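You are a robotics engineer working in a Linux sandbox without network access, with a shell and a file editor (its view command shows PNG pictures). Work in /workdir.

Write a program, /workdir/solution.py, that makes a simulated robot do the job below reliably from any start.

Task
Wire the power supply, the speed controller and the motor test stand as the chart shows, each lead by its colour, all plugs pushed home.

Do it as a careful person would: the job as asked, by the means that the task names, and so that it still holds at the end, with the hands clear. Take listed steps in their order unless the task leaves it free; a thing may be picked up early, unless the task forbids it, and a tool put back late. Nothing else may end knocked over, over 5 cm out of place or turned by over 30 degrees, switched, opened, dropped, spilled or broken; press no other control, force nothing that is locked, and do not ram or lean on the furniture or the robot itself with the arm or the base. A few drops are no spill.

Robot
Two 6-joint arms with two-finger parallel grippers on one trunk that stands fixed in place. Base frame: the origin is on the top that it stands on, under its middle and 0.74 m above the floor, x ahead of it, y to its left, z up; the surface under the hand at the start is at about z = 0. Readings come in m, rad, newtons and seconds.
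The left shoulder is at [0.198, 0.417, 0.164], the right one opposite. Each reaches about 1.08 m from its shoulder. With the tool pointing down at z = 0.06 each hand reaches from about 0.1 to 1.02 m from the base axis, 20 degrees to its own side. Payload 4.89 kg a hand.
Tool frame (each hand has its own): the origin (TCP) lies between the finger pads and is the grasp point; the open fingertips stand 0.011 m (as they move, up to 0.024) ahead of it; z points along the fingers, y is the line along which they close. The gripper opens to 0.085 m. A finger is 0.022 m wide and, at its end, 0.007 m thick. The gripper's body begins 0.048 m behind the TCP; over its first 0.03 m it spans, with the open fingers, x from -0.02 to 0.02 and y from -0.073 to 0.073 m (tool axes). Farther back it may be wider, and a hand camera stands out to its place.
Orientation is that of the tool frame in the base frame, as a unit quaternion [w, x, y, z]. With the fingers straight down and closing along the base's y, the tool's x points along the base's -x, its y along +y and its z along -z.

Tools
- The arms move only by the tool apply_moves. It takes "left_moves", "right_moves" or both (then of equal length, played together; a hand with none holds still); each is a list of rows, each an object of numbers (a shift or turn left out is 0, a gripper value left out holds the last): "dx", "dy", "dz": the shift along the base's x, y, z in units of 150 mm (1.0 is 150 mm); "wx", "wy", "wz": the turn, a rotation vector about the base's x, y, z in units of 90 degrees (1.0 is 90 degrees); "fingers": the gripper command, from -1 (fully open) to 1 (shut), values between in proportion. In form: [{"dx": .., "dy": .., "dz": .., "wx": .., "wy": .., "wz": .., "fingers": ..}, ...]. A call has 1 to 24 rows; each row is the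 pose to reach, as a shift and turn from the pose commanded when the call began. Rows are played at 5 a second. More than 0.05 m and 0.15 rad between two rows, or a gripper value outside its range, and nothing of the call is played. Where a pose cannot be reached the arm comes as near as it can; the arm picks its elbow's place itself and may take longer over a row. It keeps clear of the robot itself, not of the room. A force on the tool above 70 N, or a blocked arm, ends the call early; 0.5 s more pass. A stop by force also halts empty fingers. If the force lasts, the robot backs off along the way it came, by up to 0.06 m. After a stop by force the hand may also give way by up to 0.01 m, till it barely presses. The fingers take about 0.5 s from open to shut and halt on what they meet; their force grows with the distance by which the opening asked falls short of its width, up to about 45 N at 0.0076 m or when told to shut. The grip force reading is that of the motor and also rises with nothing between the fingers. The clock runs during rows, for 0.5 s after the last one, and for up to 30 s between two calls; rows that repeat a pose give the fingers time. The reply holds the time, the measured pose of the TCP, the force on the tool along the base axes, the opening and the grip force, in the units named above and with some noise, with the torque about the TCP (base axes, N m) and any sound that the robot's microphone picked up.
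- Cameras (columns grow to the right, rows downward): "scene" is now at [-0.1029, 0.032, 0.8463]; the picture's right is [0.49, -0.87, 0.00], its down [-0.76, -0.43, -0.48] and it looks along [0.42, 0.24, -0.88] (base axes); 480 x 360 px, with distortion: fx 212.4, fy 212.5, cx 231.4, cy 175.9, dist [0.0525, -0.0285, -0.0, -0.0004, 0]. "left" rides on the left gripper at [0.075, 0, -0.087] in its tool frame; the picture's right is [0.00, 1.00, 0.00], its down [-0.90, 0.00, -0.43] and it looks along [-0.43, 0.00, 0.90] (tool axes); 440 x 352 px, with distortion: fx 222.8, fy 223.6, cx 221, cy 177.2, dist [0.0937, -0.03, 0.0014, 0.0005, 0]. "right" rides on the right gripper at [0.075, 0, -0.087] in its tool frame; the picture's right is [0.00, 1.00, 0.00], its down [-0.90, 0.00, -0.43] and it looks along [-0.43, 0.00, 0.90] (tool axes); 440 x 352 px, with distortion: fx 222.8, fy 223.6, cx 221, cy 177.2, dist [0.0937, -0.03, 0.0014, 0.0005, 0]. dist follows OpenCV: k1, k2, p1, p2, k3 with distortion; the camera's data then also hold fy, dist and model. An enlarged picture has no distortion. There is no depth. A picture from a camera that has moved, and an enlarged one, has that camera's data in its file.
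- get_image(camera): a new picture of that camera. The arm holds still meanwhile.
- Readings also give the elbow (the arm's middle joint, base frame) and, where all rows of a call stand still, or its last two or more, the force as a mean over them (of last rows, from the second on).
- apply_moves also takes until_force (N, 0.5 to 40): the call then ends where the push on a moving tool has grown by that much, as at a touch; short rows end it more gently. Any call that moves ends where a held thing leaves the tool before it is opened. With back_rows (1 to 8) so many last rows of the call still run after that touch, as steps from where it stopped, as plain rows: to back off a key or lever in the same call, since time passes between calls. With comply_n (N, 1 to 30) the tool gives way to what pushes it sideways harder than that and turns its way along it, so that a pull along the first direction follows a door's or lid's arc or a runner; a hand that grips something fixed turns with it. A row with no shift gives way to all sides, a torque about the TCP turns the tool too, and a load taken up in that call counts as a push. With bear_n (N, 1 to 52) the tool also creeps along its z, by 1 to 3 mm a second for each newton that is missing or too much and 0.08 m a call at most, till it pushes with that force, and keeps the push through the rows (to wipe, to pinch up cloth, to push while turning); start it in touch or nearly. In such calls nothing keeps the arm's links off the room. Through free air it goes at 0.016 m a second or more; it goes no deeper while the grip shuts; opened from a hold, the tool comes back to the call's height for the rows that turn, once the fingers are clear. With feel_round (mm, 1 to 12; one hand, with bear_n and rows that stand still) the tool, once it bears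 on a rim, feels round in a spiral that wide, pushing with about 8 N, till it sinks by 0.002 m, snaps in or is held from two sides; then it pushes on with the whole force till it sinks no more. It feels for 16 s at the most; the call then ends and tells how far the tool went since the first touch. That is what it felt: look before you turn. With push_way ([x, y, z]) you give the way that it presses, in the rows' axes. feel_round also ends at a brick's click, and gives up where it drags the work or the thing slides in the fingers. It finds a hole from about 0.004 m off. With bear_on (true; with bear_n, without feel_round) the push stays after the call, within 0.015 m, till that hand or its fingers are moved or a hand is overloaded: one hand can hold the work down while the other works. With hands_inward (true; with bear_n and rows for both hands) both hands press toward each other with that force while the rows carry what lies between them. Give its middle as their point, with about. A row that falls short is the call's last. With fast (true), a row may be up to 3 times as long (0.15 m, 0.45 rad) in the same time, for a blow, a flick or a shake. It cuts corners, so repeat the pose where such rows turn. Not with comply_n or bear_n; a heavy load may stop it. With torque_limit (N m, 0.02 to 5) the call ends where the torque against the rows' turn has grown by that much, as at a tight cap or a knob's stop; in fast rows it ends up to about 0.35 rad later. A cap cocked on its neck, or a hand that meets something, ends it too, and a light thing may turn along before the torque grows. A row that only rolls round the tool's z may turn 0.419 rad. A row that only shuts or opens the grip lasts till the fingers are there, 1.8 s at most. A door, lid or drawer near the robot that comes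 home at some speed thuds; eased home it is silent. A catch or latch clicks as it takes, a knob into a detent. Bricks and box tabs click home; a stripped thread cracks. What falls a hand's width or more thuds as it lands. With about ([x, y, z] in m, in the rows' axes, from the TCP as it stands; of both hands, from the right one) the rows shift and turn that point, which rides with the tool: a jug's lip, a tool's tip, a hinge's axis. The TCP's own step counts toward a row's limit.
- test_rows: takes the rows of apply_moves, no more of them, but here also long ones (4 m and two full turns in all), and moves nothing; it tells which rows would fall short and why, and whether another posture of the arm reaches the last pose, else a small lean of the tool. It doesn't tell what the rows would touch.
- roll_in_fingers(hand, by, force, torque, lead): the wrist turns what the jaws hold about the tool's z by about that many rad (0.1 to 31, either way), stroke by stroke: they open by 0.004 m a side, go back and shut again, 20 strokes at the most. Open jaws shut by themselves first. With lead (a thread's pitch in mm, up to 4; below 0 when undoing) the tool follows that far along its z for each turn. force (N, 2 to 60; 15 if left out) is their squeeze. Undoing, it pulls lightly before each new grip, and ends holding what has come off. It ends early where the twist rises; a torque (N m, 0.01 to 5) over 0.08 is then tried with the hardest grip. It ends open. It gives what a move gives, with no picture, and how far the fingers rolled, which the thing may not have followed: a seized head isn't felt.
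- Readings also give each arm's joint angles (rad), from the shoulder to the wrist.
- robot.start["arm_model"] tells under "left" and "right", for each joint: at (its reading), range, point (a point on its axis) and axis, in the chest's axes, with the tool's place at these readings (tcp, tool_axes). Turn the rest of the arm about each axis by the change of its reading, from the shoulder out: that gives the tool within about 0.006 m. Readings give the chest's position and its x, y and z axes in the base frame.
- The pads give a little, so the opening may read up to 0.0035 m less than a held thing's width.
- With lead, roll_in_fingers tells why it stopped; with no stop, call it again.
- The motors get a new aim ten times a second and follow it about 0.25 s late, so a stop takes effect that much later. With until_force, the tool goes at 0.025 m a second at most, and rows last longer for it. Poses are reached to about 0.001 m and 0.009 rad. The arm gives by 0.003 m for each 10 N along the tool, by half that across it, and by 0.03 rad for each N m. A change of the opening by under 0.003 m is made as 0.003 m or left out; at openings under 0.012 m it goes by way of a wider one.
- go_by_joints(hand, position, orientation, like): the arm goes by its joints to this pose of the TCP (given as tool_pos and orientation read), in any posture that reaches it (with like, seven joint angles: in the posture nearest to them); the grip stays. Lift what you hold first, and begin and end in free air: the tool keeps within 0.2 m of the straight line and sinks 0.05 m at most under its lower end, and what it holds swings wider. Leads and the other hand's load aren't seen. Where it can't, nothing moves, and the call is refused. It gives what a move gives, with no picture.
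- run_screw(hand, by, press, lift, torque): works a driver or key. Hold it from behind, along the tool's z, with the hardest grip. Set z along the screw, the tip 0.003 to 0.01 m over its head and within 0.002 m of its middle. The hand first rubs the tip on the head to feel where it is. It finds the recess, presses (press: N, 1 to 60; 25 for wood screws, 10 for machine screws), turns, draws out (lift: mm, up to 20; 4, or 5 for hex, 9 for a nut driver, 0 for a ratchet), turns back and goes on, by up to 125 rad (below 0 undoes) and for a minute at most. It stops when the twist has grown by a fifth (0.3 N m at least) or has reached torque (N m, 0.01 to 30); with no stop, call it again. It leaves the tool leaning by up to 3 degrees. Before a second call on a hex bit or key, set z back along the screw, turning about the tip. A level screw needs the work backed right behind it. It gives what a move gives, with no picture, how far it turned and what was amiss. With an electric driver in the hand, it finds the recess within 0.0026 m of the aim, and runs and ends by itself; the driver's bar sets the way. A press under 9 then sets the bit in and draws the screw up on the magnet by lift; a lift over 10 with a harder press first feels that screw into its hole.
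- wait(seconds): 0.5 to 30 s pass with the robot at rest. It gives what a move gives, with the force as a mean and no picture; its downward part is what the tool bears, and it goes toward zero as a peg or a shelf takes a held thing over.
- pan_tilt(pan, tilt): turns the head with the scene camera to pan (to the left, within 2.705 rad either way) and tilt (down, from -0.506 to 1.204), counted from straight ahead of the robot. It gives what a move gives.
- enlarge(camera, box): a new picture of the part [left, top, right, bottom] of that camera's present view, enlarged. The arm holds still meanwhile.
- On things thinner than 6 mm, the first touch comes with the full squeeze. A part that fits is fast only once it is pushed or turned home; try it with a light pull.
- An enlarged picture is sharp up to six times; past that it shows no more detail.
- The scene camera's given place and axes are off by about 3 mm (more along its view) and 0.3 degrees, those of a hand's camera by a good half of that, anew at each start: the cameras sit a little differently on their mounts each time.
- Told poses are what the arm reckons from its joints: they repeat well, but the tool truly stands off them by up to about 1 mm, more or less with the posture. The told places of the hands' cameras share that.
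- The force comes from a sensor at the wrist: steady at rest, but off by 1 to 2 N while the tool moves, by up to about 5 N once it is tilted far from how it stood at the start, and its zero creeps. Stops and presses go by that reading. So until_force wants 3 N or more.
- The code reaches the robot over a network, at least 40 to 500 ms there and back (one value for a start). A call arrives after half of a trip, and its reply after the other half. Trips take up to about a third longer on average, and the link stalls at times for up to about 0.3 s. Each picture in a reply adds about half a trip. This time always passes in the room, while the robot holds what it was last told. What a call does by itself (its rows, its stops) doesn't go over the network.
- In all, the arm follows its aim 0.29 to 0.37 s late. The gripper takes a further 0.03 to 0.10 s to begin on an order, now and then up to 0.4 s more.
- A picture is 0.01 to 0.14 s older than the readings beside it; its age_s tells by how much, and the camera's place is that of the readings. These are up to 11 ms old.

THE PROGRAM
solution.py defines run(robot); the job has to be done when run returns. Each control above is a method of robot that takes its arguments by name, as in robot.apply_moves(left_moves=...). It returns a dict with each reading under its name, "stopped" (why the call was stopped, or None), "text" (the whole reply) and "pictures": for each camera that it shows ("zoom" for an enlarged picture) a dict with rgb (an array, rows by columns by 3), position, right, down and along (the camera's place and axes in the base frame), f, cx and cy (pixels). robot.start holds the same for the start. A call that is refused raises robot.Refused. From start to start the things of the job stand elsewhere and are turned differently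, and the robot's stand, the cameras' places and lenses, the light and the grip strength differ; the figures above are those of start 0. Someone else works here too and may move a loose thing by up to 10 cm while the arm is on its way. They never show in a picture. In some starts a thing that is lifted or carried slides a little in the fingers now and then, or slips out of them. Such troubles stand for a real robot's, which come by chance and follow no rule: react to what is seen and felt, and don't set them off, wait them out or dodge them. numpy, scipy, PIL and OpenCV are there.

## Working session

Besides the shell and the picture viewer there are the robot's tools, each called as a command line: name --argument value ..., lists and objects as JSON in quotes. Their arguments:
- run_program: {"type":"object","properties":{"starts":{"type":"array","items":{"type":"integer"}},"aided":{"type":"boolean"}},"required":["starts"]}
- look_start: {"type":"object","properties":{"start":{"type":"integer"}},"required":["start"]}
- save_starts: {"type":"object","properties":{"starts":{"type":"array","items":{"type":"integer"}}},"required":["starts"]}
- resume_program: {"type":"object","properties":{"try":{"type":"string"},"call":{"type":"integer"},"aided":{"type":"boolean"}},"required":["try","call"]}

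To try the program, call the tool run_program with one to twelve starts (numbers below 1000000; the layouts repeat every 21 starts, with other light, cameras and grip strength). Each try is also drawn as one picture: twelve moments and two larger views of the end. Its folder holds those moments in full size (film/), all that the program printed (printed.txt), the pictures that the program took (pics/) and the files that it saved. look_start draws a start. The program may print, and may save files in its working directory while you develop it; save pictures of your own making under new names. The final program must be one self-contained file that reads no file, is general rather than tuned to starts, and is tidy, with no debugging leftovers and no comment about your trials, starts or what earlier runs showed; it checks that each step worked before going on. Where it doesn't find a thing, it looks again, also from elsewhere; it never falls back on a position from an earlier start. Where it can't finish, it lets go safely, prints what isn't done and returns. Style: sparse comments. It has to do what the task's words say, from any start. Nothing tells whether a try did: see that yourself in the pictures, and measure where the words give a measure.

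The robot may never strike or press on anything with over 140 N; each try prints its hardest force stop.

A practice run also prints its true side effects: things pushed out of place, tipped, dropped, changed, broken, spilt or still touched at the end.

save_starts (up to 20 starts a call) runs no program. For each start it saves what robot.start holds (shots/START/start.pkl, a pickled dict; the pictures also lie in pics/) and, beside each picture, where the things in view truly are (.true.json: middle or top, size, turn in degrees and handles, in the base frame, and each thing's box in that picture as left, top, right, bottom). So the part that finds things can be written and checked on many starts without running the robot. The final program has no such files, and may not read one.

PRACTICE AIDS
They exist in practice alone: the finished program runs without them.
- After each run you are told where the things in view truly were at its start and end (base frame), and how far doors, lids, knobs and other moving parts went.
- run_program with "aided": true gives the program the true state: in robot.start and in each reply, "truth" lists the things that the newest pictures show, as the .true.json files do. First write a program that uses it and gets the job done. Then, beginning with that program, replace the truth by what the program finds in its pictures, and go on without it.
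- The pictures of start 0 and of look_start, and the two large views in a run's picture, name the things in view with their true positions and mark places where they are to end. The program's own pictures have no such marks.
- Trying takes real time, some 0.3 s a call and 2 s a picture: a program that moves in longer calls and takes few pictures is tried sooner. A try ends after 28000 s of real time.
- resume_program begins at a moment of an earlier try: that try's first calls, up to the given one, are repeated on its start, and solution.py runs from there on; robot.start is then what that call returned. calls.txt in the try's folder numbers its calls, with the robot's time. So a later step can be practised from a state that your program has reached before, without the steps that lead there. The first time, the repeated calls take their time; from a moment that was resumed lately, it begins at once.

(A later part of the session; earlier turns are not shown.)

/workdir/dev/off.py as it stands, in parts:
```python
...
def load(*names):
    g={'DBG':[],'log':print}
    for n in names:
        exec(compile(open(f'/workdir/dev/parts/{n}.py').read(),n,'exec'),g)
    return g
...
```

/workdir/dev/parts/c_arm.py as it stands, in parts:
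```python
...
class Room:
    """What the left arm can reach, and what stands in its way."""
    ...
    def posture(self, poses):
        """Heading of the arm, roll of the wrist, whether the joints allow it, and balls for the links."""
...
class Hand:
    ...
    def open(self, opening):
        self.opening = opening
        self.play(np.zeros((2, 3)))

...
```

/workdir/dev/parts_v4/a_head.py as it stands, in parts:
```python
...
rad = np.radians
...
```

```bash
cd /workdir && ls runs | tail -10 && for k in 8 11; do echo == $k; grep "CHOSE\|LANDING\|LAY\|shoved\|SETBACK\|DOUBT\|DRAW\|thud\|blocked\|limit" runs/028_start$k/log.txt | cut -c1-260; done
```

```text
026_start13
027_start13
028_start11
028_start14
028_start15
028_start16
028_start17
028_start4
028_start5
028_start8
== 8
CHOSE red (0.0, array([ 0.3764, -0.3778]), 0)
SETBACK no room to lay the red lead
CHOSE red (0.0, array([ 0.3726, -0.391 ]), 0)
SETBACK no room to lay the red lead
CHOSE blue (0.12, array([0.4111, 0.226 ]), 360)
LANDING 0.27 B [0.3946 0.1461 0.006 ] 38.97672667637971 -29.999999999999996
      shoved 4.0 True
      shoved 4.3 True
CHOSE white (0.07, array([0.3577, 0.3376]), 0)
LANDING 0.14 C [0.3746 0.1198 0.006 ] 45.069032928680365 -45.0
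      shoved 0.3 True
SETBACK the white plug is not where it should be
CHOSE white (1.63, array([0.3041, 0.1995]), 40)
LAY [0.3546 0.0889 0.006 ] 89.92606781825351
      shoved 4.0 True
CHOSE yellow (0.0, array([ 0.3715, -0.0303]), 0)
LANDING 0.1 A [0.3547 0.2247 0.006 ] 50.66710663722824 -45.0
      shoved 3.9 True
      shoved -0.4 True
CHOSE black (0.41, array([0.2996, 0.0766]), 343)
LANDING 0.1 controller - [ 0.3543 -0.1018  0.006 ] -50.814971000721215 -29.999999999999996
      shoved 0.0 True
      shoved 3.6 True
CHOSE red (0.0, array([ 0.3735, -0.4032]), 0)
SETBACK no room to lay the red lead
CHOSE red (0.0, array([ 0.3725, -0.4145]), 0)
DRAW [ 0.3747 -0.2837  0.024   1.4543  0.    ] to [ 0.3744 -0.0512  0.006 ] 1
SETBACK no clear way for the arm
CHOSE red (0.0, array([ 0.3653, -0.1026]), 0)
LANDING 0.14 controller + [ 0.3544 -0.0568  0.006 ] -50.814971000721215 -45.0
      shoved 1.4 False
SETBACK the red plug does not go home in controller +
CHOSE red (0.0, array([0.2999, 0.2025]), 0)
LANDING 0.41 controller + [ 0.3844 -0.0332  0.006 ] -42.24705567600448 -29.999999999999996
      shoved 7.0 False
SETBACK the red plug does not go home in controller +
CHOSE red (0.0, array([0.3229, 0.21  ]), 0)
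LANDING 0.64 controller + [ 0.3544 -0.0568  0.006 ] -50.814971000721215 -45.0
      shoved 1.3 True
SETBACK the red plug is not where it should be
CHOSE red (0.76, array([0.3485, 0.0697]), 326)
SETBACK the plug in controller + does not come out
CHOSE red (0.93, array([0.3355, 0.0774]), 320)
      shoved -0.9 True
== 11
CHOSE red (0.2, array([0.3546, 0.0951]), 360)
LANDING 1.02 controller + [0.3545 0.1441 0.006 ] -50.71472391333727 -29.999999999999996
      shoved 4.0 True
      shoved 3.0 True
CHOSE blue (0.07, array([0.3855, 0.0259]), 0)
LANDING 0.23 U [0.3845 0.1816 0.006 ] 42.19943839989545 -29.999999999999996
      shoved 3.7 True
      shoved 4.2 True
CHOSE white (0.0, array([0.377 , 0.5934]), 0)
LANDING 0.14 C [0.3744 0.3207 0.006 ] 45.16928001606431 -14.999999999999998
      shoved 3.9 True
      shoved 2.0 True
CHOSE black (0.5, array([0.3183, 0.3121]), 337)
LANDING 0.78 controller - [0.3645 0.1061 0.006 ] -47.96489103300389 -45.0
      shoved 3.6 True
211 close_on<take mv5 12s t504.3 p[0.3669 0.0862 0.0404] -10/45 j6 -2.72 F[-0.4  0.3 -0.6] T[-0.04 -0.12 -0.08] w0.0264 g0 stopped in row 5 (left hand): the arm was blocked (forearm on something outside); the commanded pose is now the measured one the left for
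SETBACK the arm was held up: stopped in row 5 (left hand): the arm was blocked (forearm on something outside); the commanded pose is now the measured one
CHOSE black (0.51, array([0.3917, 0.076 ]), 331)
227 close_on<take mv5 16s t547.7 p[0.3679 0.0874 0.0498] -17/45 j6 -2.87 F[-0.5 -0.2 -0.7] T[-0.01 -0.12 -0.01] w0.0252 g0 stopped in row 5 (left hand): the arm was blocked (forearm on something outside); the commanded pose is now the measured one the left for
SETBACK the arm was held up: stopped in row 5 (left hand): the arm was blocked (forearm on something outside); the commanded pose is now the measured one
CHOSE black (0.38, array([0.3904, 0.0767]), 11)
      shoved 0.5 True
266 look_from<survey mv14 20s t643.7 p[0.2735 0.4738 0.1465] 336/-18 j6 2.13 F[-12.6  -5.9  -7.1] T[-0.32  0.38  0.25] w0.0752 g0 stopped in row 5 (left hand): the force on the tool passed its limit at 83 N (the readings are from after the stop); the commanded
SETBACK the arm was held up: stopped in row 5 (left hand): the force on the tool passed its limit at 83 N (the readings are from after the stop); the commanded pose is now the measured one
CHOSE yellow (0.3, array([0.3311, 0.2634]), 6)
LANDING 0.09 V [0.3645 0.1533 0.006 ] 48.017520844278806 -45.0
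      shoved 4.2 True
      shoved 4.3 True
```

```bash
cd /workdir && for k in 4 5 14 15 16 17; do echo == $k; grep "CHOSE\|LANDING\|LAY\|shoved\|SETBACK\|DOUBT\|DRAW\|thud\|blocked\|limit" runs/028_start$k/log.txt | cut -c1-200; done
```

```text
== 4
CHOSE black (0.0, array([0.3246, 0.4437]), 0)
LANDING 0.47 supply - [0.3543 0.4837 0.006 ] -50.76334062280283 -45.0
LAY [0.3344 0.5295 0.006 ] -90.0223018038281
      shoved 3.0 True
CHOSE red (0.0, array([ 0.4132, -0.0251]), 0)
LANDING 0.45 controller + [0.3843 0.3673 0.006 ] -42.19542529808609 -14.999999999999998
CHOSE blue (0.12, array([0.4046, 0.1777]), 0)
LANDING 0.8 U [0.3942 0.0471 0.006 ] -39.07296066195431 0.0
      shoved 4.1 True
LAY [0.3542 0.0594 0.006 ] -90.0223018038281
CHOSE white (0.0, array([0.3861, 0.8014]), 0)
LANDING 0.58 C [0.3544 0.5352 0.006 ] 50.71873701514662 -29.999999999999996
      shoved -1.6 True
LAY [0.3543 0.4894 0.006 ] 89.9776981961719
CHOSE yellow (0.0, array([0.331 , 0.3434]), 0)
LANDING 0.49 A [0.3544 0.6252 0.006 ] 50.71873701514662 -29.999999999999996
LAY [0.3544 0.5794 0.006 ] 89.9776981961719
      shoved 2.5 True
== 5
CHOSE red (0.0, array([ 0.3816, -0.0346]), 0)
LANDING 0.29 supply + [0.3544 0.5355 0.006 ] -50.52039891240111 -45.0
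      shoved 3.9 True
LAY [0.3542 0.5813 0.006 ] -89.77936009342639
      shoved 3.7 True
CHOSE blue (0.32, array([0.4023, 0.1871]), 0)
LANDING 0.78 B [0.3642 0.576  0.006 ] 48.21184584521496 -29.999999999999996
      shoved 2.9 True
LAY [0.3544 0.5372 0.006 ] 90.22063990657361
      shoved 4.0 True
CHOSE white (0.0, array([0.4388, 0.7764]), 0)
LANDING 0.61 C [0.3945 0.5046 0.006 ] 39.27129876469982 -14.999999999999998
      shoved 4.4 True
LAY [0.3544 0.5222 0.006 ] 90.22063990657361
      shoved 3.9 True
CHOSE yellow (0.32, array([0.3104, 0.384 ]), 17)
LANDING 0.51 A [0.354  0.6279 0.006 ] 50.96167872554834 -45.0
      shoved 3.2 True
LAY [0.3942 0.5823 0.006 ] 90.22063990657361
      shoved 2.4 True
CHOSE black (0.76, array([0.3031, 0.4579]), 331)
LANDING 0.04 supply - [0.3646 0.4926 0.006 ] -47.770566032067734 -45.0
      shoved 4.0 True
      shoved 4.0 True
== 14
CHOSE red (0.0, array([0.3665, 0.3659]), 0)
LANDING 0.64 supply + [0.3753 0.5496 0.006 ] -45.096827516872814 -29.999999999999996
      shoved 3.1 True
      shoved -0.2 True
CHOSE black (0.21, array([0.3295, 0.4941]), 349)
LANDING 0.33 supply - [0.3554 0.4847 0.006 ] -50.694901225420686 -45.0
      shoved 3.3 True
      shoved 3.2 True
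CHOSE blue (0.05, array([0.4452, 0.6397]), 0)
LANDING 0.54 U [0.3957 0.048  0.006 ] -39.00452126457216 -14.999999999999998
      shoved -1.2 True
      shoved 2.8 True
CHOSE white (0.04, array([0.3662, 0.4251]), 0)
LANDING 0.58 C [0.3554 0.5358 0.006 ] 50.787176412528765 -45.0
      shoved 3.5 True
      shoved 4.0 True
CHOSE yellow (0.25, array([0.3148, 0.3659]), 11)
LANDING 0.49 A [0.3553 0.6258 0.006 ] 50.787176412528765 -14.999999999999998
      shoved 3.9 True
LAY [0.3553 0.58   0.006 ] 90.04613759355404
      shoved -2.1 True
== 15
CHOSE red (0.0, array([0.3536, 0.2348]), 0)
LANDING 0.76 controller + [0.3641 0.25   0.006 ] -47.965518148674605 -14.999999999999998
      shoved 3.4 True
      shoved 2.1 True
CHOSE blue (0.0, array([0.4022, 0.0772]), 0)
LANDING 0.24 U [0.3841 0.281  0.006 ] 42.19881128422473 -14.999999999999998
      shoved 4.1 True
LAY [0.3541 0.2888 0.006 ] 90.02568778996674
      shoved 4.1 True
CHOSE white (0.0, array([0.3883, 0.6795]), 0)
LANDING 0.33 C [0.3641 0.4275 0.006 ] 48.01689372860809 -14.999999999999998
LAY [0.3541 0.3887 0.006 ] 90.02568778996674
      shoved 4.5 True
CHOSE black (0.5, array([0.3021, 0.3942]), 337)
LANDING 0.59 controller - [0.3642 0.205  0.006 ] -47.965518148674605 -14.999999999999998
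      shoved 3.6 True
      shoved 2.0 False
SETBACK the black plug does not go home in supply -
CHOSE black (0.0, array([0.314 , 0.3481]), 360)
      shoved 3.4 True
CHOSE yellow (0.08, array([0.3501, 0.3003]), 0)
LANDING 0.58 A [0.354  0.5245 0.006 ] 50.76672660894147 -45.0
      shoved -0.5 True
      shoved 4.0 True
== 16
CHOSE red (0.0, array([ 0.4333, -0.0321]), 0)
LANDING 0.74 controller + [0.3639 0.2516 0.006 ] -47.9742241462067 -29.999999999999996
      shoved 0.0 True
CHOSE blue (0.0, array([0.4438, 0.6143]), 0)
LANDING 0.19 U [0.3839 0.2824 0.006 ] 42.190105286692635 -29.999999999999996
      shoved 4.0 True
      shoved -0.9 True
CHOSE white (0.0, array([0.3726, 0.3245]), 0)
LANDING 0.33 C [0.3639 0.4291 0.006 ] 48.00818773107599 -29.999999999999996
      shoved 3.6 True
      shoved 4.2 True
CHOSE yellow (0.4, array([0.327 , 0.3065]), 23)
LANDING 0.62 A [0.3538 0.5261 0.006 ] 50.75802061140937 -45.0
      shoved -1.2 True
LAY [0.3538 0.4804 0.006 ] 90.01698179243465
      shoved 0.3 True
CHOSE black (0.8, array([0.2989, 0.3575]), 331)
LANDING 0.49 controller - [0.3539 0.1996 0.006 ] -50.72405702654008 -14.999999999999998
      shoved 3.3 True
      shoved -1.3 True
== 17
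CHOSE red (0.0, array([ 0.3836, -0.1718]), 0)
LANDING 0.81 controller + [0.3541 0.1941 0.006 ] -50.744982634188915 -29.999999999999996
      shoved 4.0 True
SETBACK the fingers do not hold the red lead alone
CHOSE red (0.77, array([0.3305, 0.1888]), 326)
CHOSE black (0.41, array([0.3148, 0.2898]), 337)
LANDING 0.83 controller - [0.3541 0.1491 0.006 ] -50.744982634188915 -45.0
      shoved 3.3 True
      shoved 3.6 True
CHOSE blue (0.26, array([0.3958, 0.5207]), 0)
LANDING 0.19 U [0.3641 0.2481 0.006 ] 47.98726212342716 -45.0
      shoved 3.9 True
      shoved 3.5 True
CHOSE white (0.1, array([0.4042, 0.2951]), 354)
LANDING 0.09 C [0.3641 0.3786 0.006 ] 47.98726212342716 -29.999999999999996
      shoved 3.5 True
CHOSE yellow None
DRAW [0.3055 0.1604 0.024  1.9353 0.    ] to [0.3341 0.1998 0.006 ] 1
CHOSE yellow (0.0, array([0.3798, 0.166 ]), 0)
LANDING 0.09 V [0.3641 0.2031 0.006 ] 47.98726212342716 -45.0
      shoved 3.4 True
      shoved 4.2 True
```

```bash
cd /workdir && sed -n '/^19[5-9] /,/^270 /p' runs/028_start11/log.txt | cut -c1-420
```

```text
195 push<seat mv5 13s t460.2 p[0.2417 0.3046 0.0608] 30/-46 j6 -3.00 F[-1.1  1.  29. ] T[-0.23  0.29  0.  ] w0.0120 g25  
      tip [ -0.2   0.4 -20.2] False
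196 shove<seat mv2 10s t462.6 p[0.2417 0.3046 0.0608] 30/-46 j6 -3.00 F[0.  0.5 1.3] T[-0.02 -0.09  0.04] w0.0176 g0  
197 shove<seat mv3 7s t464.2 p[0.2407 0.3041 0.0693] 30/-45 j6 -3.00 F[ 0.4 -0.1  0.2] T[ 0.01  0.06 -0.04] w0.0176 g0  
198 shove<seat mv10 12s t467.4 p[0.2315 0.2978 0.0885] 30/-20 j6 -2.86 F[ 0.2  0.8 -0.2] T[-0.13  0.06  0.03] w0.0176 g0  
199 shove<seat mv5 11s t469.4 p[0.2314 0.2979 0.0884] 30/-20 j6 -2.86 F[-0.6  1.4 -0.2] T[-0.12  0.03  0.03] w0.0072 g38  
200 push<shove mv5 12s t471.4 p[0.2324 0.2986 0.0885] 30/-21 j6 -2.87 F[-7.6  0.1 27.5] T[-0.2   0.33  0.  ] w0.0072 g38  
      shoved 3.6 True
201 seat<first_end mv2 9s t473.8 p[0.2324 0.2986 0.0885] 30/-21 j6 -2.87 F[-0.2  0.5  0.5] T[-0.07 -0.04  0.03] w0.0240 g0  
202 seat<first_end mv5 4s t475.8 p[0.2752 0.3231 0.1299] 30/-20 j6 -2.91 F[-0.2  0.4 -0.2] T[-0.06  0.01  0.  ] w0.0240 g0  
STATE 202 {'row': [0.22444, 0.23966, 0.00046], 'chart': [0.4513, 0.2721, 0.0267], 'wiring': {'black': (1, 3), 'red': (0, 2), 'blue': (5, 7), 'white': (6, 9), 'yellow': (4, 8)}, 'sockets': [[0.22444, 0.52967, 0.06], [0.22444, 0.47967, 0.06], [0.22433, 0.33978, 0.035], [0.22433, 0.29478, 0.035], [0.22433, 0.22978, 0.035], [0.22433, 0.18478, 0.035], [0.22433, 0.13978, 0.035], [0.22467, 0.00944, 0.035], [0.22467, -0.0355
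203 take<second_end mv19 8s t480.6 p[0.3101 0.2411 0.1327] 154/13 j6 -0.24 F[-0.3  1.4 -0.5] T[-0.19 -0.01  0.03] w0.0852 g0  
204 take<second_end mv19 10s t485.5 p[0.3457 0.1596 0.1346] 278/45 j6 1.51 F[-0.3  0.2  0.3] T[-0.01  0.   -0.04] w0.0852 g0  
205 look_close<take enlarge 1s 
      close [0.3928 0.0797 0.006 ] 338.0 1.67 off [ 0.0283 -0.0264] (0.39, array([-11.,  45.]))
206 take<second_end mv17 11s t490.6 p[0.4248 0.1398 0.2005] 186/45 j6 0.25 F[0.3 1.2 0.1] T[-0.13  0.05  0.11] w0.0852 g0  
207 take<second_end mv17 7s t495.0 p[0.4239 0.1139 0.2002] 73/45 j6 -0.97 F[-0.4  0.9 -1. ] T[ 0.01 -0.07 -0.05] w0.0852 g0  
208 take<second_end mv16 7s t499.1 p[0.3356 0.0946 0.1344] -11/45 j6 -2.70 F[ 0.   0.  -0.2] T[-0.03 -0.03 -0.03] w0.0852 g0  
209 look_close<take enlarge 1s 
      close [0.3934 0.0815 0.006 ] 333.0 1.69 off [0.0005 0.0017] (0.5, array([-10.,  45.]))
210 close_on<take mv3 4s t501.4 p[0.3664 0.0914 0.0597] -10/45 j6 -2.73 F[-0.3  0.1 -0.2] T[-0.02 -0.07 -0.04] w0.0264 g0  
211 close_on<take mv5 12s t504.3 p[0.3669 0.0862 0.0404] -10/45 j6 -2.72 F[-0.4  0.3 -0.6] T[-0.04 -0.12 -0.08] w0.0264 g0 stopped in row 5 (left hand): the arm was blocked (forearm on something outside); the commanded pose is now the measured one the left forearm leant on something, up to 93 N hardest press of base, trunk or arm so far: 80 N stops so far: 1 stopped in row 5 (left hand): the arm was blocked (forearm 
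SETBACK the arm was held up: stopped in row 5 (left hand): the arm was blocked (forearm on something outside); the commanded pose is now the measured one
212 let_go<work mv5 8s t506.3 p[0.3667 0.0862 0.07  ] -10/45 j6 -2.72 F[-0.2 -0.1 -1.3] T[ 0.   -0.18 -0.05] w0.0232 g0  hardest press of base, trunk or arm so far: 80 N stops so far: 1
STATE 212 {'row': [0.22444, 0.23966, 0.00046], 'chart': [0.4513, 0.2721, 0.0267], 'wiring': {'black': (1, 3), 'red': (0, 2), 'blue': (5, 7), 'white': (6, 9), 'yellow': (4, 8)}, 'sockets': [[0.22444, 0.52967, 0.06], [0.22444, 0.47967, 0.06], [0.22433, 0.33978, 0.035], [0.22433, 0.29478, 0.035], [0.22433, 0.22978, 0.035], [0.22433, 0.18478, 0.035], [0.22433, 0.13978, 0.035], [0.22467, 0.00944, 0.035], [0.22467, -0.0355
213 look_from<survey mv18 12s t511.0 p[0.4245 0.0091 0.2497] 78/27 j6 -0.96 F[-0.5  0.8 -0.9] T[-0.03 -0.07 -0.05] w0.0852 g0  hardest press of base, trunk or arm so far: 80 N stops so far: 1
214 look_from<survey mv17 11s t515.4 p[ 0.4068 -0.0799  0.3067] 180/5 j6 0.72 F[ 0.1  0.6 -0.4] T[-0.09  0.01  0.01] w0.0852 g0  hardest press of base, trunk or arm so far: 80 N stops so far: 1
215 survey<wire_next enlarge 2s 
216 look_from<survey mv10 9s t519.1 p[0.4062 0.2395 0.3071] 180/5 j6 0.12 F[-0.2  0.1  0.1] T[-0.01 -0.03 -0.01] w0.0852 g0  hardest press of base, trunk or arm so far: 80 N stops so far: 1
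217 survey<wire_next enlarge 2s 
218 look_from<survey mv11 9s t523.0 p[0.4063 0.5595 0.3063] 180/5 j6 -0.71 F[-0.5 -0.1  0. ] T[ 0.01 -0.06  0.  ] w0.0852 g0  hardest press of base, trunk or arm so far: 80 N stops so far: 1
219 survey<wire_next enlarge 2s 
      black [0.3917 0.076 ] 325 1.37 [0.51]
      yellow [ 0.3264 -0.102 ] 277 1.67 [0.3]
      yellow [0.3305 0.264 ] 79 1.61 [0.3]
CHOSE black (0.51, array([0.3917, 0.076 ]), 331)
220 take<second_end mv18 13s t528.6 p[0.3584 0.1233 0.1349] 296/45 j6 2.22 F[-0.1 -0.2  0.2] T[ 0.03  0.05 -0.04] w0.0852 g0  hardest press of base, trunk or arm so far: 80 N stops so far: 1
221 look_close<take enlarge 2s 
      close [0.3934 0.0767 0.006 ] 334.0 1.68 off [0.0017 0.0007] (0.39, array([-20.,  45.]))
222 take<second_end mv18 11s t533.9 p[0.3646 0.1154 0.2004] 196/22 j6 0.57 F[0.  0.6 0.2] T[-0.05  0.01  0.01] w0.0852 g0  hardest press of base, trunk or arm so far: 80 N stops so far: 1
223 take<second_end mv18 11s t538.5 p[0.3641 0.1064 0.1999] 73/23 j6 -1.16 F[-0.4  0.7 -0.5] T[-0.05 -0.06 -0.05] w0.0852 g0  hardest press of base, trunk or arm so far: 80 N stops so far: 1
224 take<second_end mv17 10s t542.9 p[0.3389 0.0995 0.1351] -21/45 j6 -2.93 F[ 0.  -0.1 -0.1] T[ 0.01 -0.01 -0.03] w0.0852 g0  hardest press of base, trunk or arm so far: 80 N stops so far: 1
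225 look_close<take enlarge 2s 
      close [0.3935 0.0778 0.006 ] 332.0 1.69 off [0.0001 0.0011] (0.5, array([-17.,  45.]))
226 close_on<take mv3 5s t545.1 p[0.3668 0.0904 0.0594] -17/45 j6 -2.88 F[-0.5 -0.2 -0.3] T[ 0.01 -0.07 -0.01] w0.0252 g0  hardest press of base, trunk or arm so far: 80 N stops so far: 1
227 close_on<take mv5 16s t547.7 p[0.3679 0.0874 0.0498] -17/45 j6 -2.87 F[-0.5 -0.2 -0.7] T[-0.01 -0.12 -0.01] w0.0252 g0 stopped in row 5 (left hand): the arm was blocked (forearm on something outside); the commanded pose is now the measured one the left forearm leant on something, up to 69 N hardest press of base, trunk or arm so far: 80 N stops so far: 2 stopped in row 5 (left hand): the arm was blocked (forearm 
SETBACK the arm was held up: stopped in row 5 (left hand): the arm was blocked (forearm on something outside); the commanded pose is now the measured one
228 let_go<work mv5 8s t549.6 p[0.3679 0.0873 0.0796] -17/45 j6 -2.87 F[-0.1 -0.3 -1.3] T[-0.01 -0.14 -0.03] w0.0252 g0  hardest press of base, trunk or arm so far: 80 N stops so far: 2
STATE 228 {'row': [0.22444, 0.23966, 0.00046], 'chart': [0.4513, 0.2721, 0.0267], 'wiring': {'black': (1, 3), 'red': (0, 2), 'blue': (5, 7), 'white': (6, 9), 'yellow': (4, 8)}, 'sockets': [[0.22444, 0.52967, 0.06], [0.22444, 0.47967, 0.06], [0.22433, 0.33978, 0.035], [0.22433, 0.29478, 0.035], [0.22433, 0.22978, 0.035], [0.22433, 0.18478, 0.035], [0.22433, 0.13978, 0.035], [0.22467, 0.00944, 0.035], [0.22467, -0.0355
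229 look_from<survey mv18 15s t554.3 p[0.4242 0.0101 0.2494] 74/27 j6 -1.03 F[-0.4  0.9 -0.8] T[-0.08 -0.06 -0.04] w0.0848 g0  hardest press of base, trunk or arm so far: 80 N stops so far: 2
230 look_from<survey mv17 14s t558.7 p[ 0.407  -0.0805  0.307 ] 180/5 j6 0.72 F[-0.2  0.7 -0.5] T[-0.09 -0.01 -0.01] w0.0848 g0  hardest press of base, trunk or arm so far: 80 N stops so far: 2
231 survey<wire_next enlarge 3s 
232 look_from<survey mv11 12s t562.6 p[0.4064 0.2402 0.3059] 180/5 j6 0.12 F[-0.5  0.1 -0.2] T[-0.04 -0.07 -0.01] w0.0848 g0  hardest press of base, trunk or arm so far: 80 N stops so far: 2
233 survey<wire_next enlarge 2s 
234 look_from<survey mv10 10s t566.4 p[0.4063 0.56   0.3077] 180/5 j6 -0.71 F[-0.3  0.1 -0.1] T[ 0.   -0.04 -0.02] w0.0848 g0  hardest press of base, trunk or arm so far: 80 N stops so far: 2
235 survey<wire_next enlarge 2s 
      black [0.3904 0.0767] 337 1.35 [0.38]
      yellow [ 0.3266 -0.102 ] 278 1.67 [0.3]
      yellow [0.3306 0.2637] 79 1.58 [0.3]
CHOSE black (0.38, array([0.3904, 0.0767]), 11)
236 take<second_end mv15 16s t571.3 p[0.3703 0.3261 0.2209] 84/25 j6 -1.47 F[-0.5  1.3 -0.5] T[-0.13 -0.06 -0.03] w0.0848 g0  hardest press of base, trunk or arm so far: 80 N stops so far: 2
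237 take<second_end mv15 14s t575.3 p[0.3333 0.0923 0.1352] -11/45 j6 -2.71 F[-0.6  0.1 -0.7] T[-0.02 -0.13 -0.04] w0.0848 g0  hardest press of base, trunk or arm so far: 80 N stops so far: 2
238 look_close<take enlarge 2s 
      close [0.3933 0.0756 0.006 ] 332.0 1.67 off [ 0.0029 -0.0011] (0.49, array([-11.,  45.]))
239 close_on<take mv3 5s t577.5 p[0.3665 0.0874 0.0595] -11/45 j6 -2.76 F[-0.6 -0.3 -0.4] T[ 0.01 -0.1   0.01] w0.0260 g0  hardest press of base, trunk or arm so far: 80 N stops so far: 2
240 close_on<take mv5 11s t579.5 p[0.3673 0.0868 0.0277] -11/45 j6 -2.76 F[-0.3 -0.2 -0.2] T[ 0.02 -0.03 -0.02] w0.0260 g0  the left forearm leant on something, up to 67 N hardest press of base, trunk or arm so far: 80 N stops so far: 2
241 close_on<take mv5 20s t582.0 p[0.3667 0.0865 0.0273] -11/45 j6 -2.75 F[-0.2  0.1 -0.7] T[-0.01 -0.08 -0.04] w0.0120 g25  the left forearm leant on something, up to 76 N hardest press of base, trunk or arm so far: 80 N stops so far: 2
242 second_end<wire_next mv3 11s t583.6 p[0.3671 0.0866 0.0557] -11/45 j6 -2.75 F[ 0.2  0.4 -0.9] T[-0.06 -0.05 -0.08] w0.0120 g26  the left forearm leant on something, up to 65 N hardest press of base, trunk or arm so far: 80 N stops so far: 2
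STATE2 242 {'row': [0.22444, 0.23966, 0.00046], 'chart': [0.4513, 0.2721, 0.0267], 'wiring': {'black': (1, 3), 'red': (0, 2), 'blue': (5, 7), 'white': (6, 9), 'yellow': (4, 8)}, 'sockets': [[0.22444, 0.52967, 0.06], [0.22444, 0.47967, 0.06], [0.22433, 0.33978, 0.035], [0.22433, 0.29478, 0.035], [0.22433, 0.22978, 0.035], [0.22433, 0.18478, 0.035], [0.22433, 0.13978, 0.035], [0.22467, 0.00944, 0.035], [0.22467, -0.035
243 second_end<wire_next mv19 29s t588.5 p[0.3493 0.2029 0.1631] 89/1 j6 -1.31 F[-0.6 -0.2 -0.7] T[ 0.04 -0.1  -0.02] w0.0120 g26  hardest press of base, trunk or arm so far: 80 N stops so far: 2
244 second_end<wire_next mv19 29s t593.3 p[0.3248 0.3235 0.197 ] 207/-19 j6 0.45 F[-0.6 -0.1 -0.9] T[ 0.05 -0.11 -0.04] w0.0120 g25  hardest press of base, trunk or arm so far: 80 N stops so far: 2
245 second_end<wire_next mv18 32s t597.9 p[0.3019 0.437  0.2287] 318/-38 j6 2.39 F[-0.7 -0.3 -1.5] T[-0.06  0.05  0.03] w0.0120 g26  hardest press of base, trunk or arm so far: 80 N stops so far: 2
246 second_end<wire_next mv18 33s t602.5 p[0.2436 0.4799 0.119 ] 360/-45 j6 2.73 F[0.3 0.4 0.5] T[-0.06 -0.01  0.05] w0.0120 g26  hardest press of base, trunk or arm so far: 80 N stops so far: 2
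247 sight<enter enlarge 3s 
      held [ 0.7  1.1 22.3 -0.4] 0.65 ring [-0.  -0.8 -1.2] 0.71
248 enter<seat mv14 23s t607.5 p[0.2324 0.48   0.1128] 360/-25 j6 2.48 F[0.3 0.5 0.4] T[-0.03  0.03  0.02] w0.0120 g26  hardest press of base, trunk or arm so far: 80 N stops so far: 2
249 enter<seat mv5 11s t609.5 p[0.2333 0.4803 0.105 ] 360/-25 j6 2.48 F[0.8 1.  6.1] T[-0.09  0.08  0.03] w0.0120 g26  hardest press of base, trunk or arm so far: 80 N stops so far: 2
      tip [ 0.5  0.4 -4.4] depth 0.0
250 push<seat mv5 8s t611.5 p[0.2334 0.4806 0.104 ] 360/-26 j6 2.49 F[-1.1 -0.9 20.2] T[-0.1   0.28  0.05] w0.0120 g26  hardest press of base, trunk or arm so far: 80 N stops so far: 2
251 push<seat mv5 8s t613.5 p[0.2336 0.4802 0.1024] 360/-26 j6 2.49 F[-1.4 -1.2 22.7] T[-0.12  0.34  0.05] w0.0120 g26  hardest press of base, trunk or arm so far: 80 N stops so far: 2
252 push<seat mv5 9s t615.5 p[0.234  0.4803 0.0988] 360/-26 j6 2.49 F[-2.2 -1.9 25.5] T[-0.15  0.32  0.03] w0.0120 g27  hardest press of base, trunk or arm so far: 80 N stops so far: 2
253 push<seat mv5 11s t617.4 p[0.2345 0.4806 0.0945] 360/-26 j6 2.49 F[-2.5 -3.  29. ] T[-0.19  0.39  0.04] w0.0120 g26  hardest press of base, trunk or arm so far: 80 N stops so far: 2
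254 push<seat mv5 12s t619.4 p[0.236  0.4803 0.0883] 360/-26 j6 2.49 F[ 3.5 -5.4 31.2] T[-0.2   0.36  0.07] w0.0120 g26  hardest press of base, trunk or arm so far: 80 N stops so far: 2
      tip [  2.8   0.3 -21. ] False
255 shove<seat mv2 12s t621.5 p[0.2361 0.4803 0.0882] 360/-26 j6 2.49 F[-0.2 -0.2  0.5] T[ 0.   -0.03  0.  ] w0.0176 g0  hardest press of base, trunk or arm so far: 80 N stops so far: 2
256 shove<seat mv3 9s t623.0 p[0.233  0.4799 0.0935] 360/-25 j6 2.48 F[ 0.4  0.1 -0.4] T[-0.02  0.05 -0.01] w0.0176 g0  hardest press of base, trunk or arm so far: 80 N stops so far: 2
257 shove<seat mv4 10s t624.8 p[0.2326 0.4791 0.1122] 360/-20 j6 2.40 F[ 0.4  0.2 -1.8] T[-0.09  0.01  0.  ] w0.0176 g0  hardest press of base, trunk or arm so far: 80 N stops so far: 2
258 shove<seat mv5 15s t627.0 p[0.2327 0.4792 0.1121] 360/-20 j6 2.40 F[ 0.   0.6 -0.1] T[-0.11  0.03  0.  ] w0.0120 g39  hardest press of base, trunk or arm so far: 80 N stops so far: 2
259 shove<seat mv2 9s t628.6 p[0.2327 0.4792 0.112 ] 360/-20 j6 2.40 F[ 0.2  0.7 -0.5] T[-0.1   0.03 -0.01] w0.0176 g0  hardest press of base, trunk or arm so far: 80 N stops so far: 2
260 shove<seat mv3 9s t630.2 p[0.2328 0.4788 0.1177] 360/-20 j6 2.40 F[-0.1  0.  -1.6] T[-0.07 -0.09 -0.01] w0.0176 g0  hardest press of base, trunk or arm so far: 80 N stops so far: 2
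261 shove<seat mv5 18s t632.9 p[0.2334 0.4791 0.1183] 360/-20 j6 2.41 F[ 0.1  0.1 -0.3] T[-0.04  0.03 -0.01] w0.0076 g29  hardest press of base, trunk or arm so far: 80 N stops so far: 2
262 push<shove mv5 16s t634.9 p[0.2348 0.48   0.1092] 360/-20 j6 2.41 F[ 2.7 -2.5 18.1] T[-0.16  0.07  0.04] w0.0076 g29  heard: snap hardest press of base, trunk or arm so far: 80 N stops so far: 2
263 push<shove mv5 15s t636.9 p[0.2359 0.48   0.109 ] 360/-21 j6 2.42 F[ 0.4 -2.6 35.2] T[-0.13  0.35  0.05] w0.0076 g30  hardest press of base, trunk or arm so far: 80 N stops so far: 2
      shoved 0.5 True
264 seat<second_end mv2 14s t638.9 p[0.2362 0.4798 0.1087] 360/-21 j6 2.43 F[-0.1 -0.6 -0.8] T[-0.1  -0.06  0.02] w0.0244 g0  hardest press of base, trunk or arm so far: 80 N stops so far: 2
265 seat<second_end mv5 13s t640.9 p[0.2816 0.4776 0.1462] 360/-20 j6 2.53 F[-4.9 -3.4 -2.8] T[-0.12  0.09  0.06] w0.0244 g0  hardest press of base, trunk or arm so far: 80 N stops so far: 2
STATE3 265 {'row': [0.22444, 0.23966, 0.00046], 'chart': [0.4513, 0.2721, 0.0267], 'wiring': {'black': (1, 3), 'red': (0, 2), 'blue': (5, 7), 'white': (6, 9), 'yellow': (4, 8)}, 'sockets': [[0.22444, 0.52967, 0.06], [0.22444, 0.47967, 0.06], [0.22433, 0.33978, 0.035], [0.22433, 0.29478, 0.035], [0.22433, 0.22978, 0.035], [0.22433, 0.18478, 0.035], [0.22433, 0.13978, 0.035], [0.22467, 0.00944, 0.035], [0.22467, -0.035
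STATE 265 {'row': [0.22444, 0.23966, 0.00046], 'chart': [0.4513, 0.2721, 0.0267], 'wiring': {'black': (1, 3), 'red': (0, 2), 'blue': (5, 7), 'white': (6, 9), 'yellow': (4, 8)}, 'sockets': [[0.22444, 0.52967, 0.06], [0.22444, 0.47967, 0.06], [0.22433, 0.33978, 0.035], [0.22433, 0.29478, 0.035], [0.22433, 0.22978, 0.035], [0.22433, 0.18478, 0.035], [0.22433, 0.13978, 0.035], [0.22467, 0.00944, 0.035], [0.22467, -0.0355
266 look_from<survey mv14 20s t643.7 p[0.2735 0.4738 0.1465] 336/-18 j6 2.13 F[-12.6  -5.9  -7.1] T[-0.32  0.38  0.25] w0.0752 g0 stopped in row 5 (left hand): the force on the tool passed its limit at 83 N (the readings are from after the stop); the commanded pose is now the measured one hardest press of base, trunk or arm so far: 80 N stops so far: 3, the hardest at 83 N stopped in row 5 (left hand): the force on t
SETBACK the arm was held up: stopped in row 5 (left hand): the force on the tool passed its limit at 83 N (the readings are from after the stop); the commanded pose is now the measured one
267 let_go<work mv5 14s t645.7 p[0.2732 0.4743 0.1762] 336/-19 j6 2.19 F[-6.2 -0.5 -5.9] T[-0.17  0.18  0.08] w0.0236 g0  hardest press of base, trunk or arm so far: 80 N stops so far: 3, the hardest at 83 N
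STATE 267 {'row': [0.22444, 0.23966, 0.00046], 'chart': [0.4513, 0.2721, 0.0267], 'wiring': {'black': (1, 3), 'red': (0, 2), 'blue': (5, 7), 'white': (6, 9), 'yellow': (4, 8)}, 'sockets': [[0.22444, 0.52967, 0.06], [0.22444, 0.47967, 0.06], [0.22433, 0.33978, 0.035], [0.22433, 0.29478, 0.035], [0.22433, 0.22978, 0.035], [0.22433, 0.18478, 0.035], [0.22433, 0.13978, 0.035], [0.22467, 0.00944, 0.035], [0.22467, -0.0355
268 look_from<survey mv23 17s t651.3 p[0.4091 0.56   0.3095] 180/6 j6 -0.70 F[-0.5 -0.1 -0.4] T[ 0.01 -0.07 -0.03] w0.0852 g0  hardest press of base, trunk or arm so far: 80 N stops so far: 3, the hardest at 83 N
269 survey<wire_next enlarge 1s 
270 look_from<survey mv11 8s t655.1 p[0.4058 0.2396 0.3068] 180/5 j6 0.13 F[-0.3  0.6 -0.4] T[-0.09 -0.01 -0.02] w0.0852 g0  hardest press of base, trunk or arm so far: 80 N stops so far: 3, the hardest at 83 N
```

View /workdir/runs/028_start11/film.png

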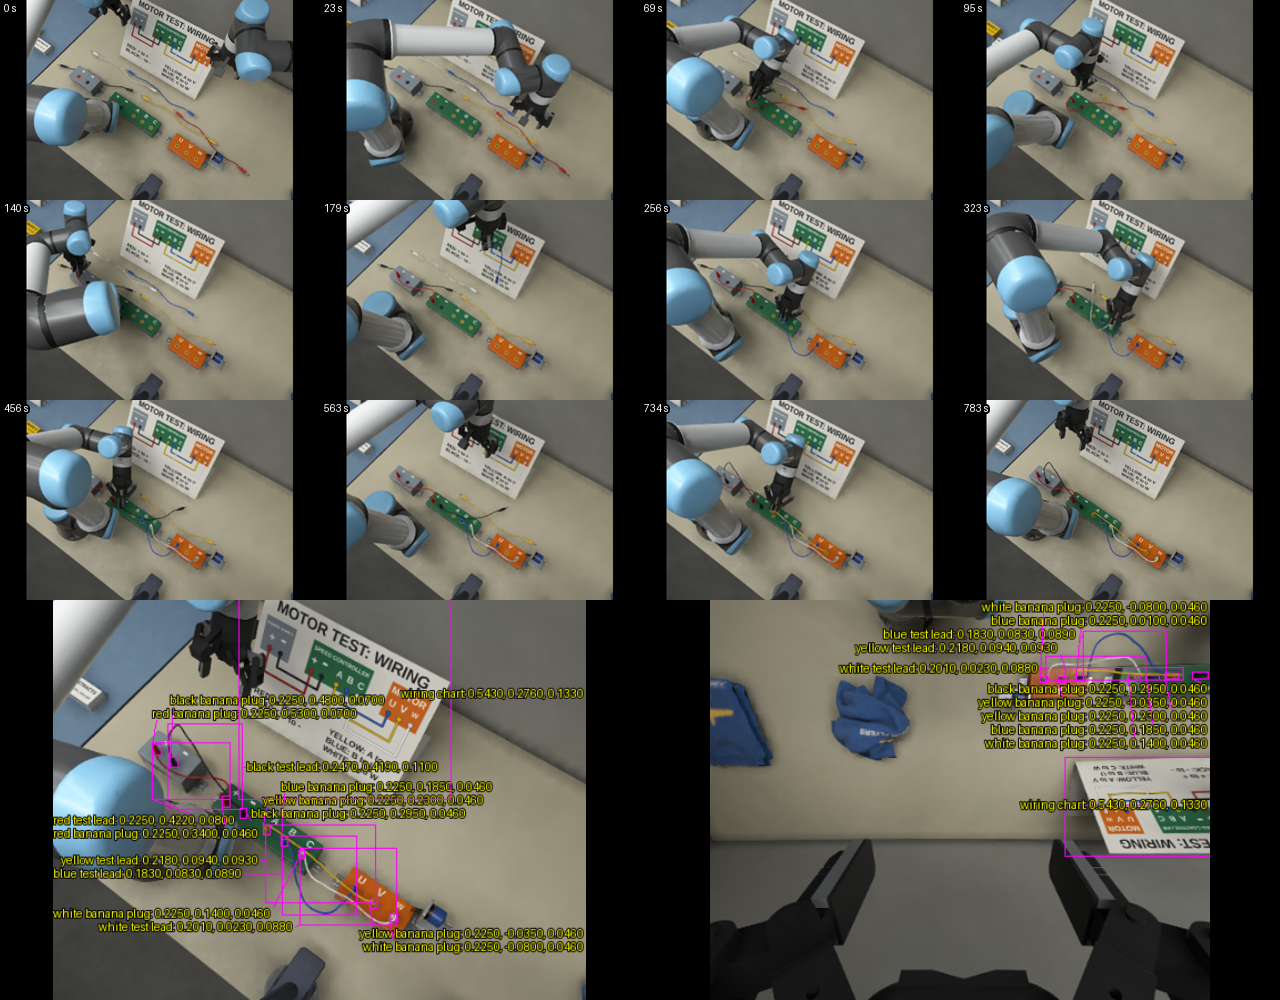

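```bash
cd /workdir/dev && cat off.py; cat > t_arm.py <<'E'
import sys,re
src=''.join(open(f).read() for f in sorted(__import__('glob').glob('/workdir/dev/parts/*.py')))
exec(src)
np.set_printoptions(precision=3,suppress=True,linewidth=200)
room=Room(np.array([.06,.42,.164]))
import pickle
st=pickle.load(open('/workdir/shots/11/start.pkl','rb'))
room=Room(np.add(st['chest position'],st['arm_model']['left']['point'][0]))
print(room.base)
for p in ([0.3669,0.0862,0.0404,rad(-10),rad(45)],[0.3679,0.0874,0.0498,rad(-17),rad(45)],[0.3667,0.0865,0.0273,rad(-11),rad(45)],[0.3671,0.0866,0.0557,rad(-11),rad(45)]):
    h,r,ok,lo,up=room.posture(np.array([p]))
    print(np.degrees(h),r,ok);print(lo[0])
E
python3 t_arm.py; grep -n "" ../runs/028_start11/calls.txt | sed -n '210,213p' | cut -c1-600; ls ../runs/028_start11 ../runs/028_start11/film
```

```text
import json,cv2,glob,numpy as np
def picture(f):
    d=json.load(open(f[:-4]+'.json'));d['rgb']=cv2.imread(f)[...,::-1];return d
def load(*names):
    g={'DBG':[],'log':print}
    for n in names:
        exec(compile(open(f'/workdir/dev/parts/{n}.py').read(),n,'exec'),g)
    return g
import pickle,re,ast
class Fake:
    def __init__(s,k=0):s.start=pickle.load(open(f'/workdir/shots/{k}/start.pkl','rb'))
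def state(D,n=0):
    L=[l for l in open(D+'/log.txt') if l.startswith('STATE')][n];return ast.literal_eval(L[L.index('{'):])
def job(g,D,n=0):
    j=g['Job'](Fake());d=state(D,n)
    j.room.row=np.array(d['row']);j.room.chart=np.array(d['chart']);j.wiring=d['wiring'];j.sockets=np.array(d['sockets']);j.seated=dict.fromkeys(d["seated"]);j.update_room();return j
ALL=('a_head','b_view','c_arm','d_job')
np.set_printoptions(precision=4,suppress=True,linewidth=200)
[0.06  0.42  0.164]
[-41.897] [-2.727] [ True]
[[0.215 0.281 0.46 ]
 [0.219 0.278 0.381]
 [0.223 0.274 0.303]
 [0.227 0.27  0.225]
 [0.244 0.281 0.147]
 [0.204 0.237 0.147]
 [0.164 0.192 0.147]
 [0.124 0.147 0.147]
 [0.17  0.141 0.179]
 [0.215 0.101 0.231]]
[-37.983] [-2.877] [ True]
[[0.214 0.3   0.466]
 [0.218 0.297 0.387]
 [0.221 0.294 0.309]
 [0.225 0.291 0.231]
 [0.241 0.304 0.153]
 [0.204 0.257 0.153]
 [0.168 0.209 0.153]
 [0.131 0.162 0.153]
 [0.175 0.16  0.187]
 [0.222 0.124 0.241]]
[-41.399] [-2.748] [ True]
[[0.229 0.271 0.447]
 [0.229 0.271 0.368]
 [0.23  0.271 0.29 ]
 [0.23  0.27  0.212]
 [0.244 0.285 0.133]
 [0.204 0.24  0.133]
 [0.164 0.195 0.133]
 [0.125 0.15  0.133]
 [0.17  0.144 0.166]
 [0.216 0.104 0.218]]
[-41.335] [-2.749] [ True]
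[[0.201 0.296 0.472]
 [0.208 0.29  0.395]
 [0.216 0.283 0.317]
 [0.223 0.277 0.239]
 [0.244 0.285 0.161]
 [0.204 0.24  0.161]
 [0.165 0.195 0.161]
 [0.125 0.15  0.161]
 [0.171 0.144 0.194]
 [0.216 0.104 0.246]]
210:210 501.4 s apply_moves
211:211 504.3 s apply_moves
212:212 506.3 s apply_moves
213:213 511.0 s apply_moves
../runs/028_start11:
calls.txt
film
film.png
log.txt
pics
printed.txt
solution.py

../runs/028_start11/film:
00_0s.png
01_23s.png
02_69s.png
03_95s.png
04_140s.png
05_179s.png
06_256s.png
07_323s.png
08_456s.png
09_563s.png
10_734s.png
11_783s.png
```

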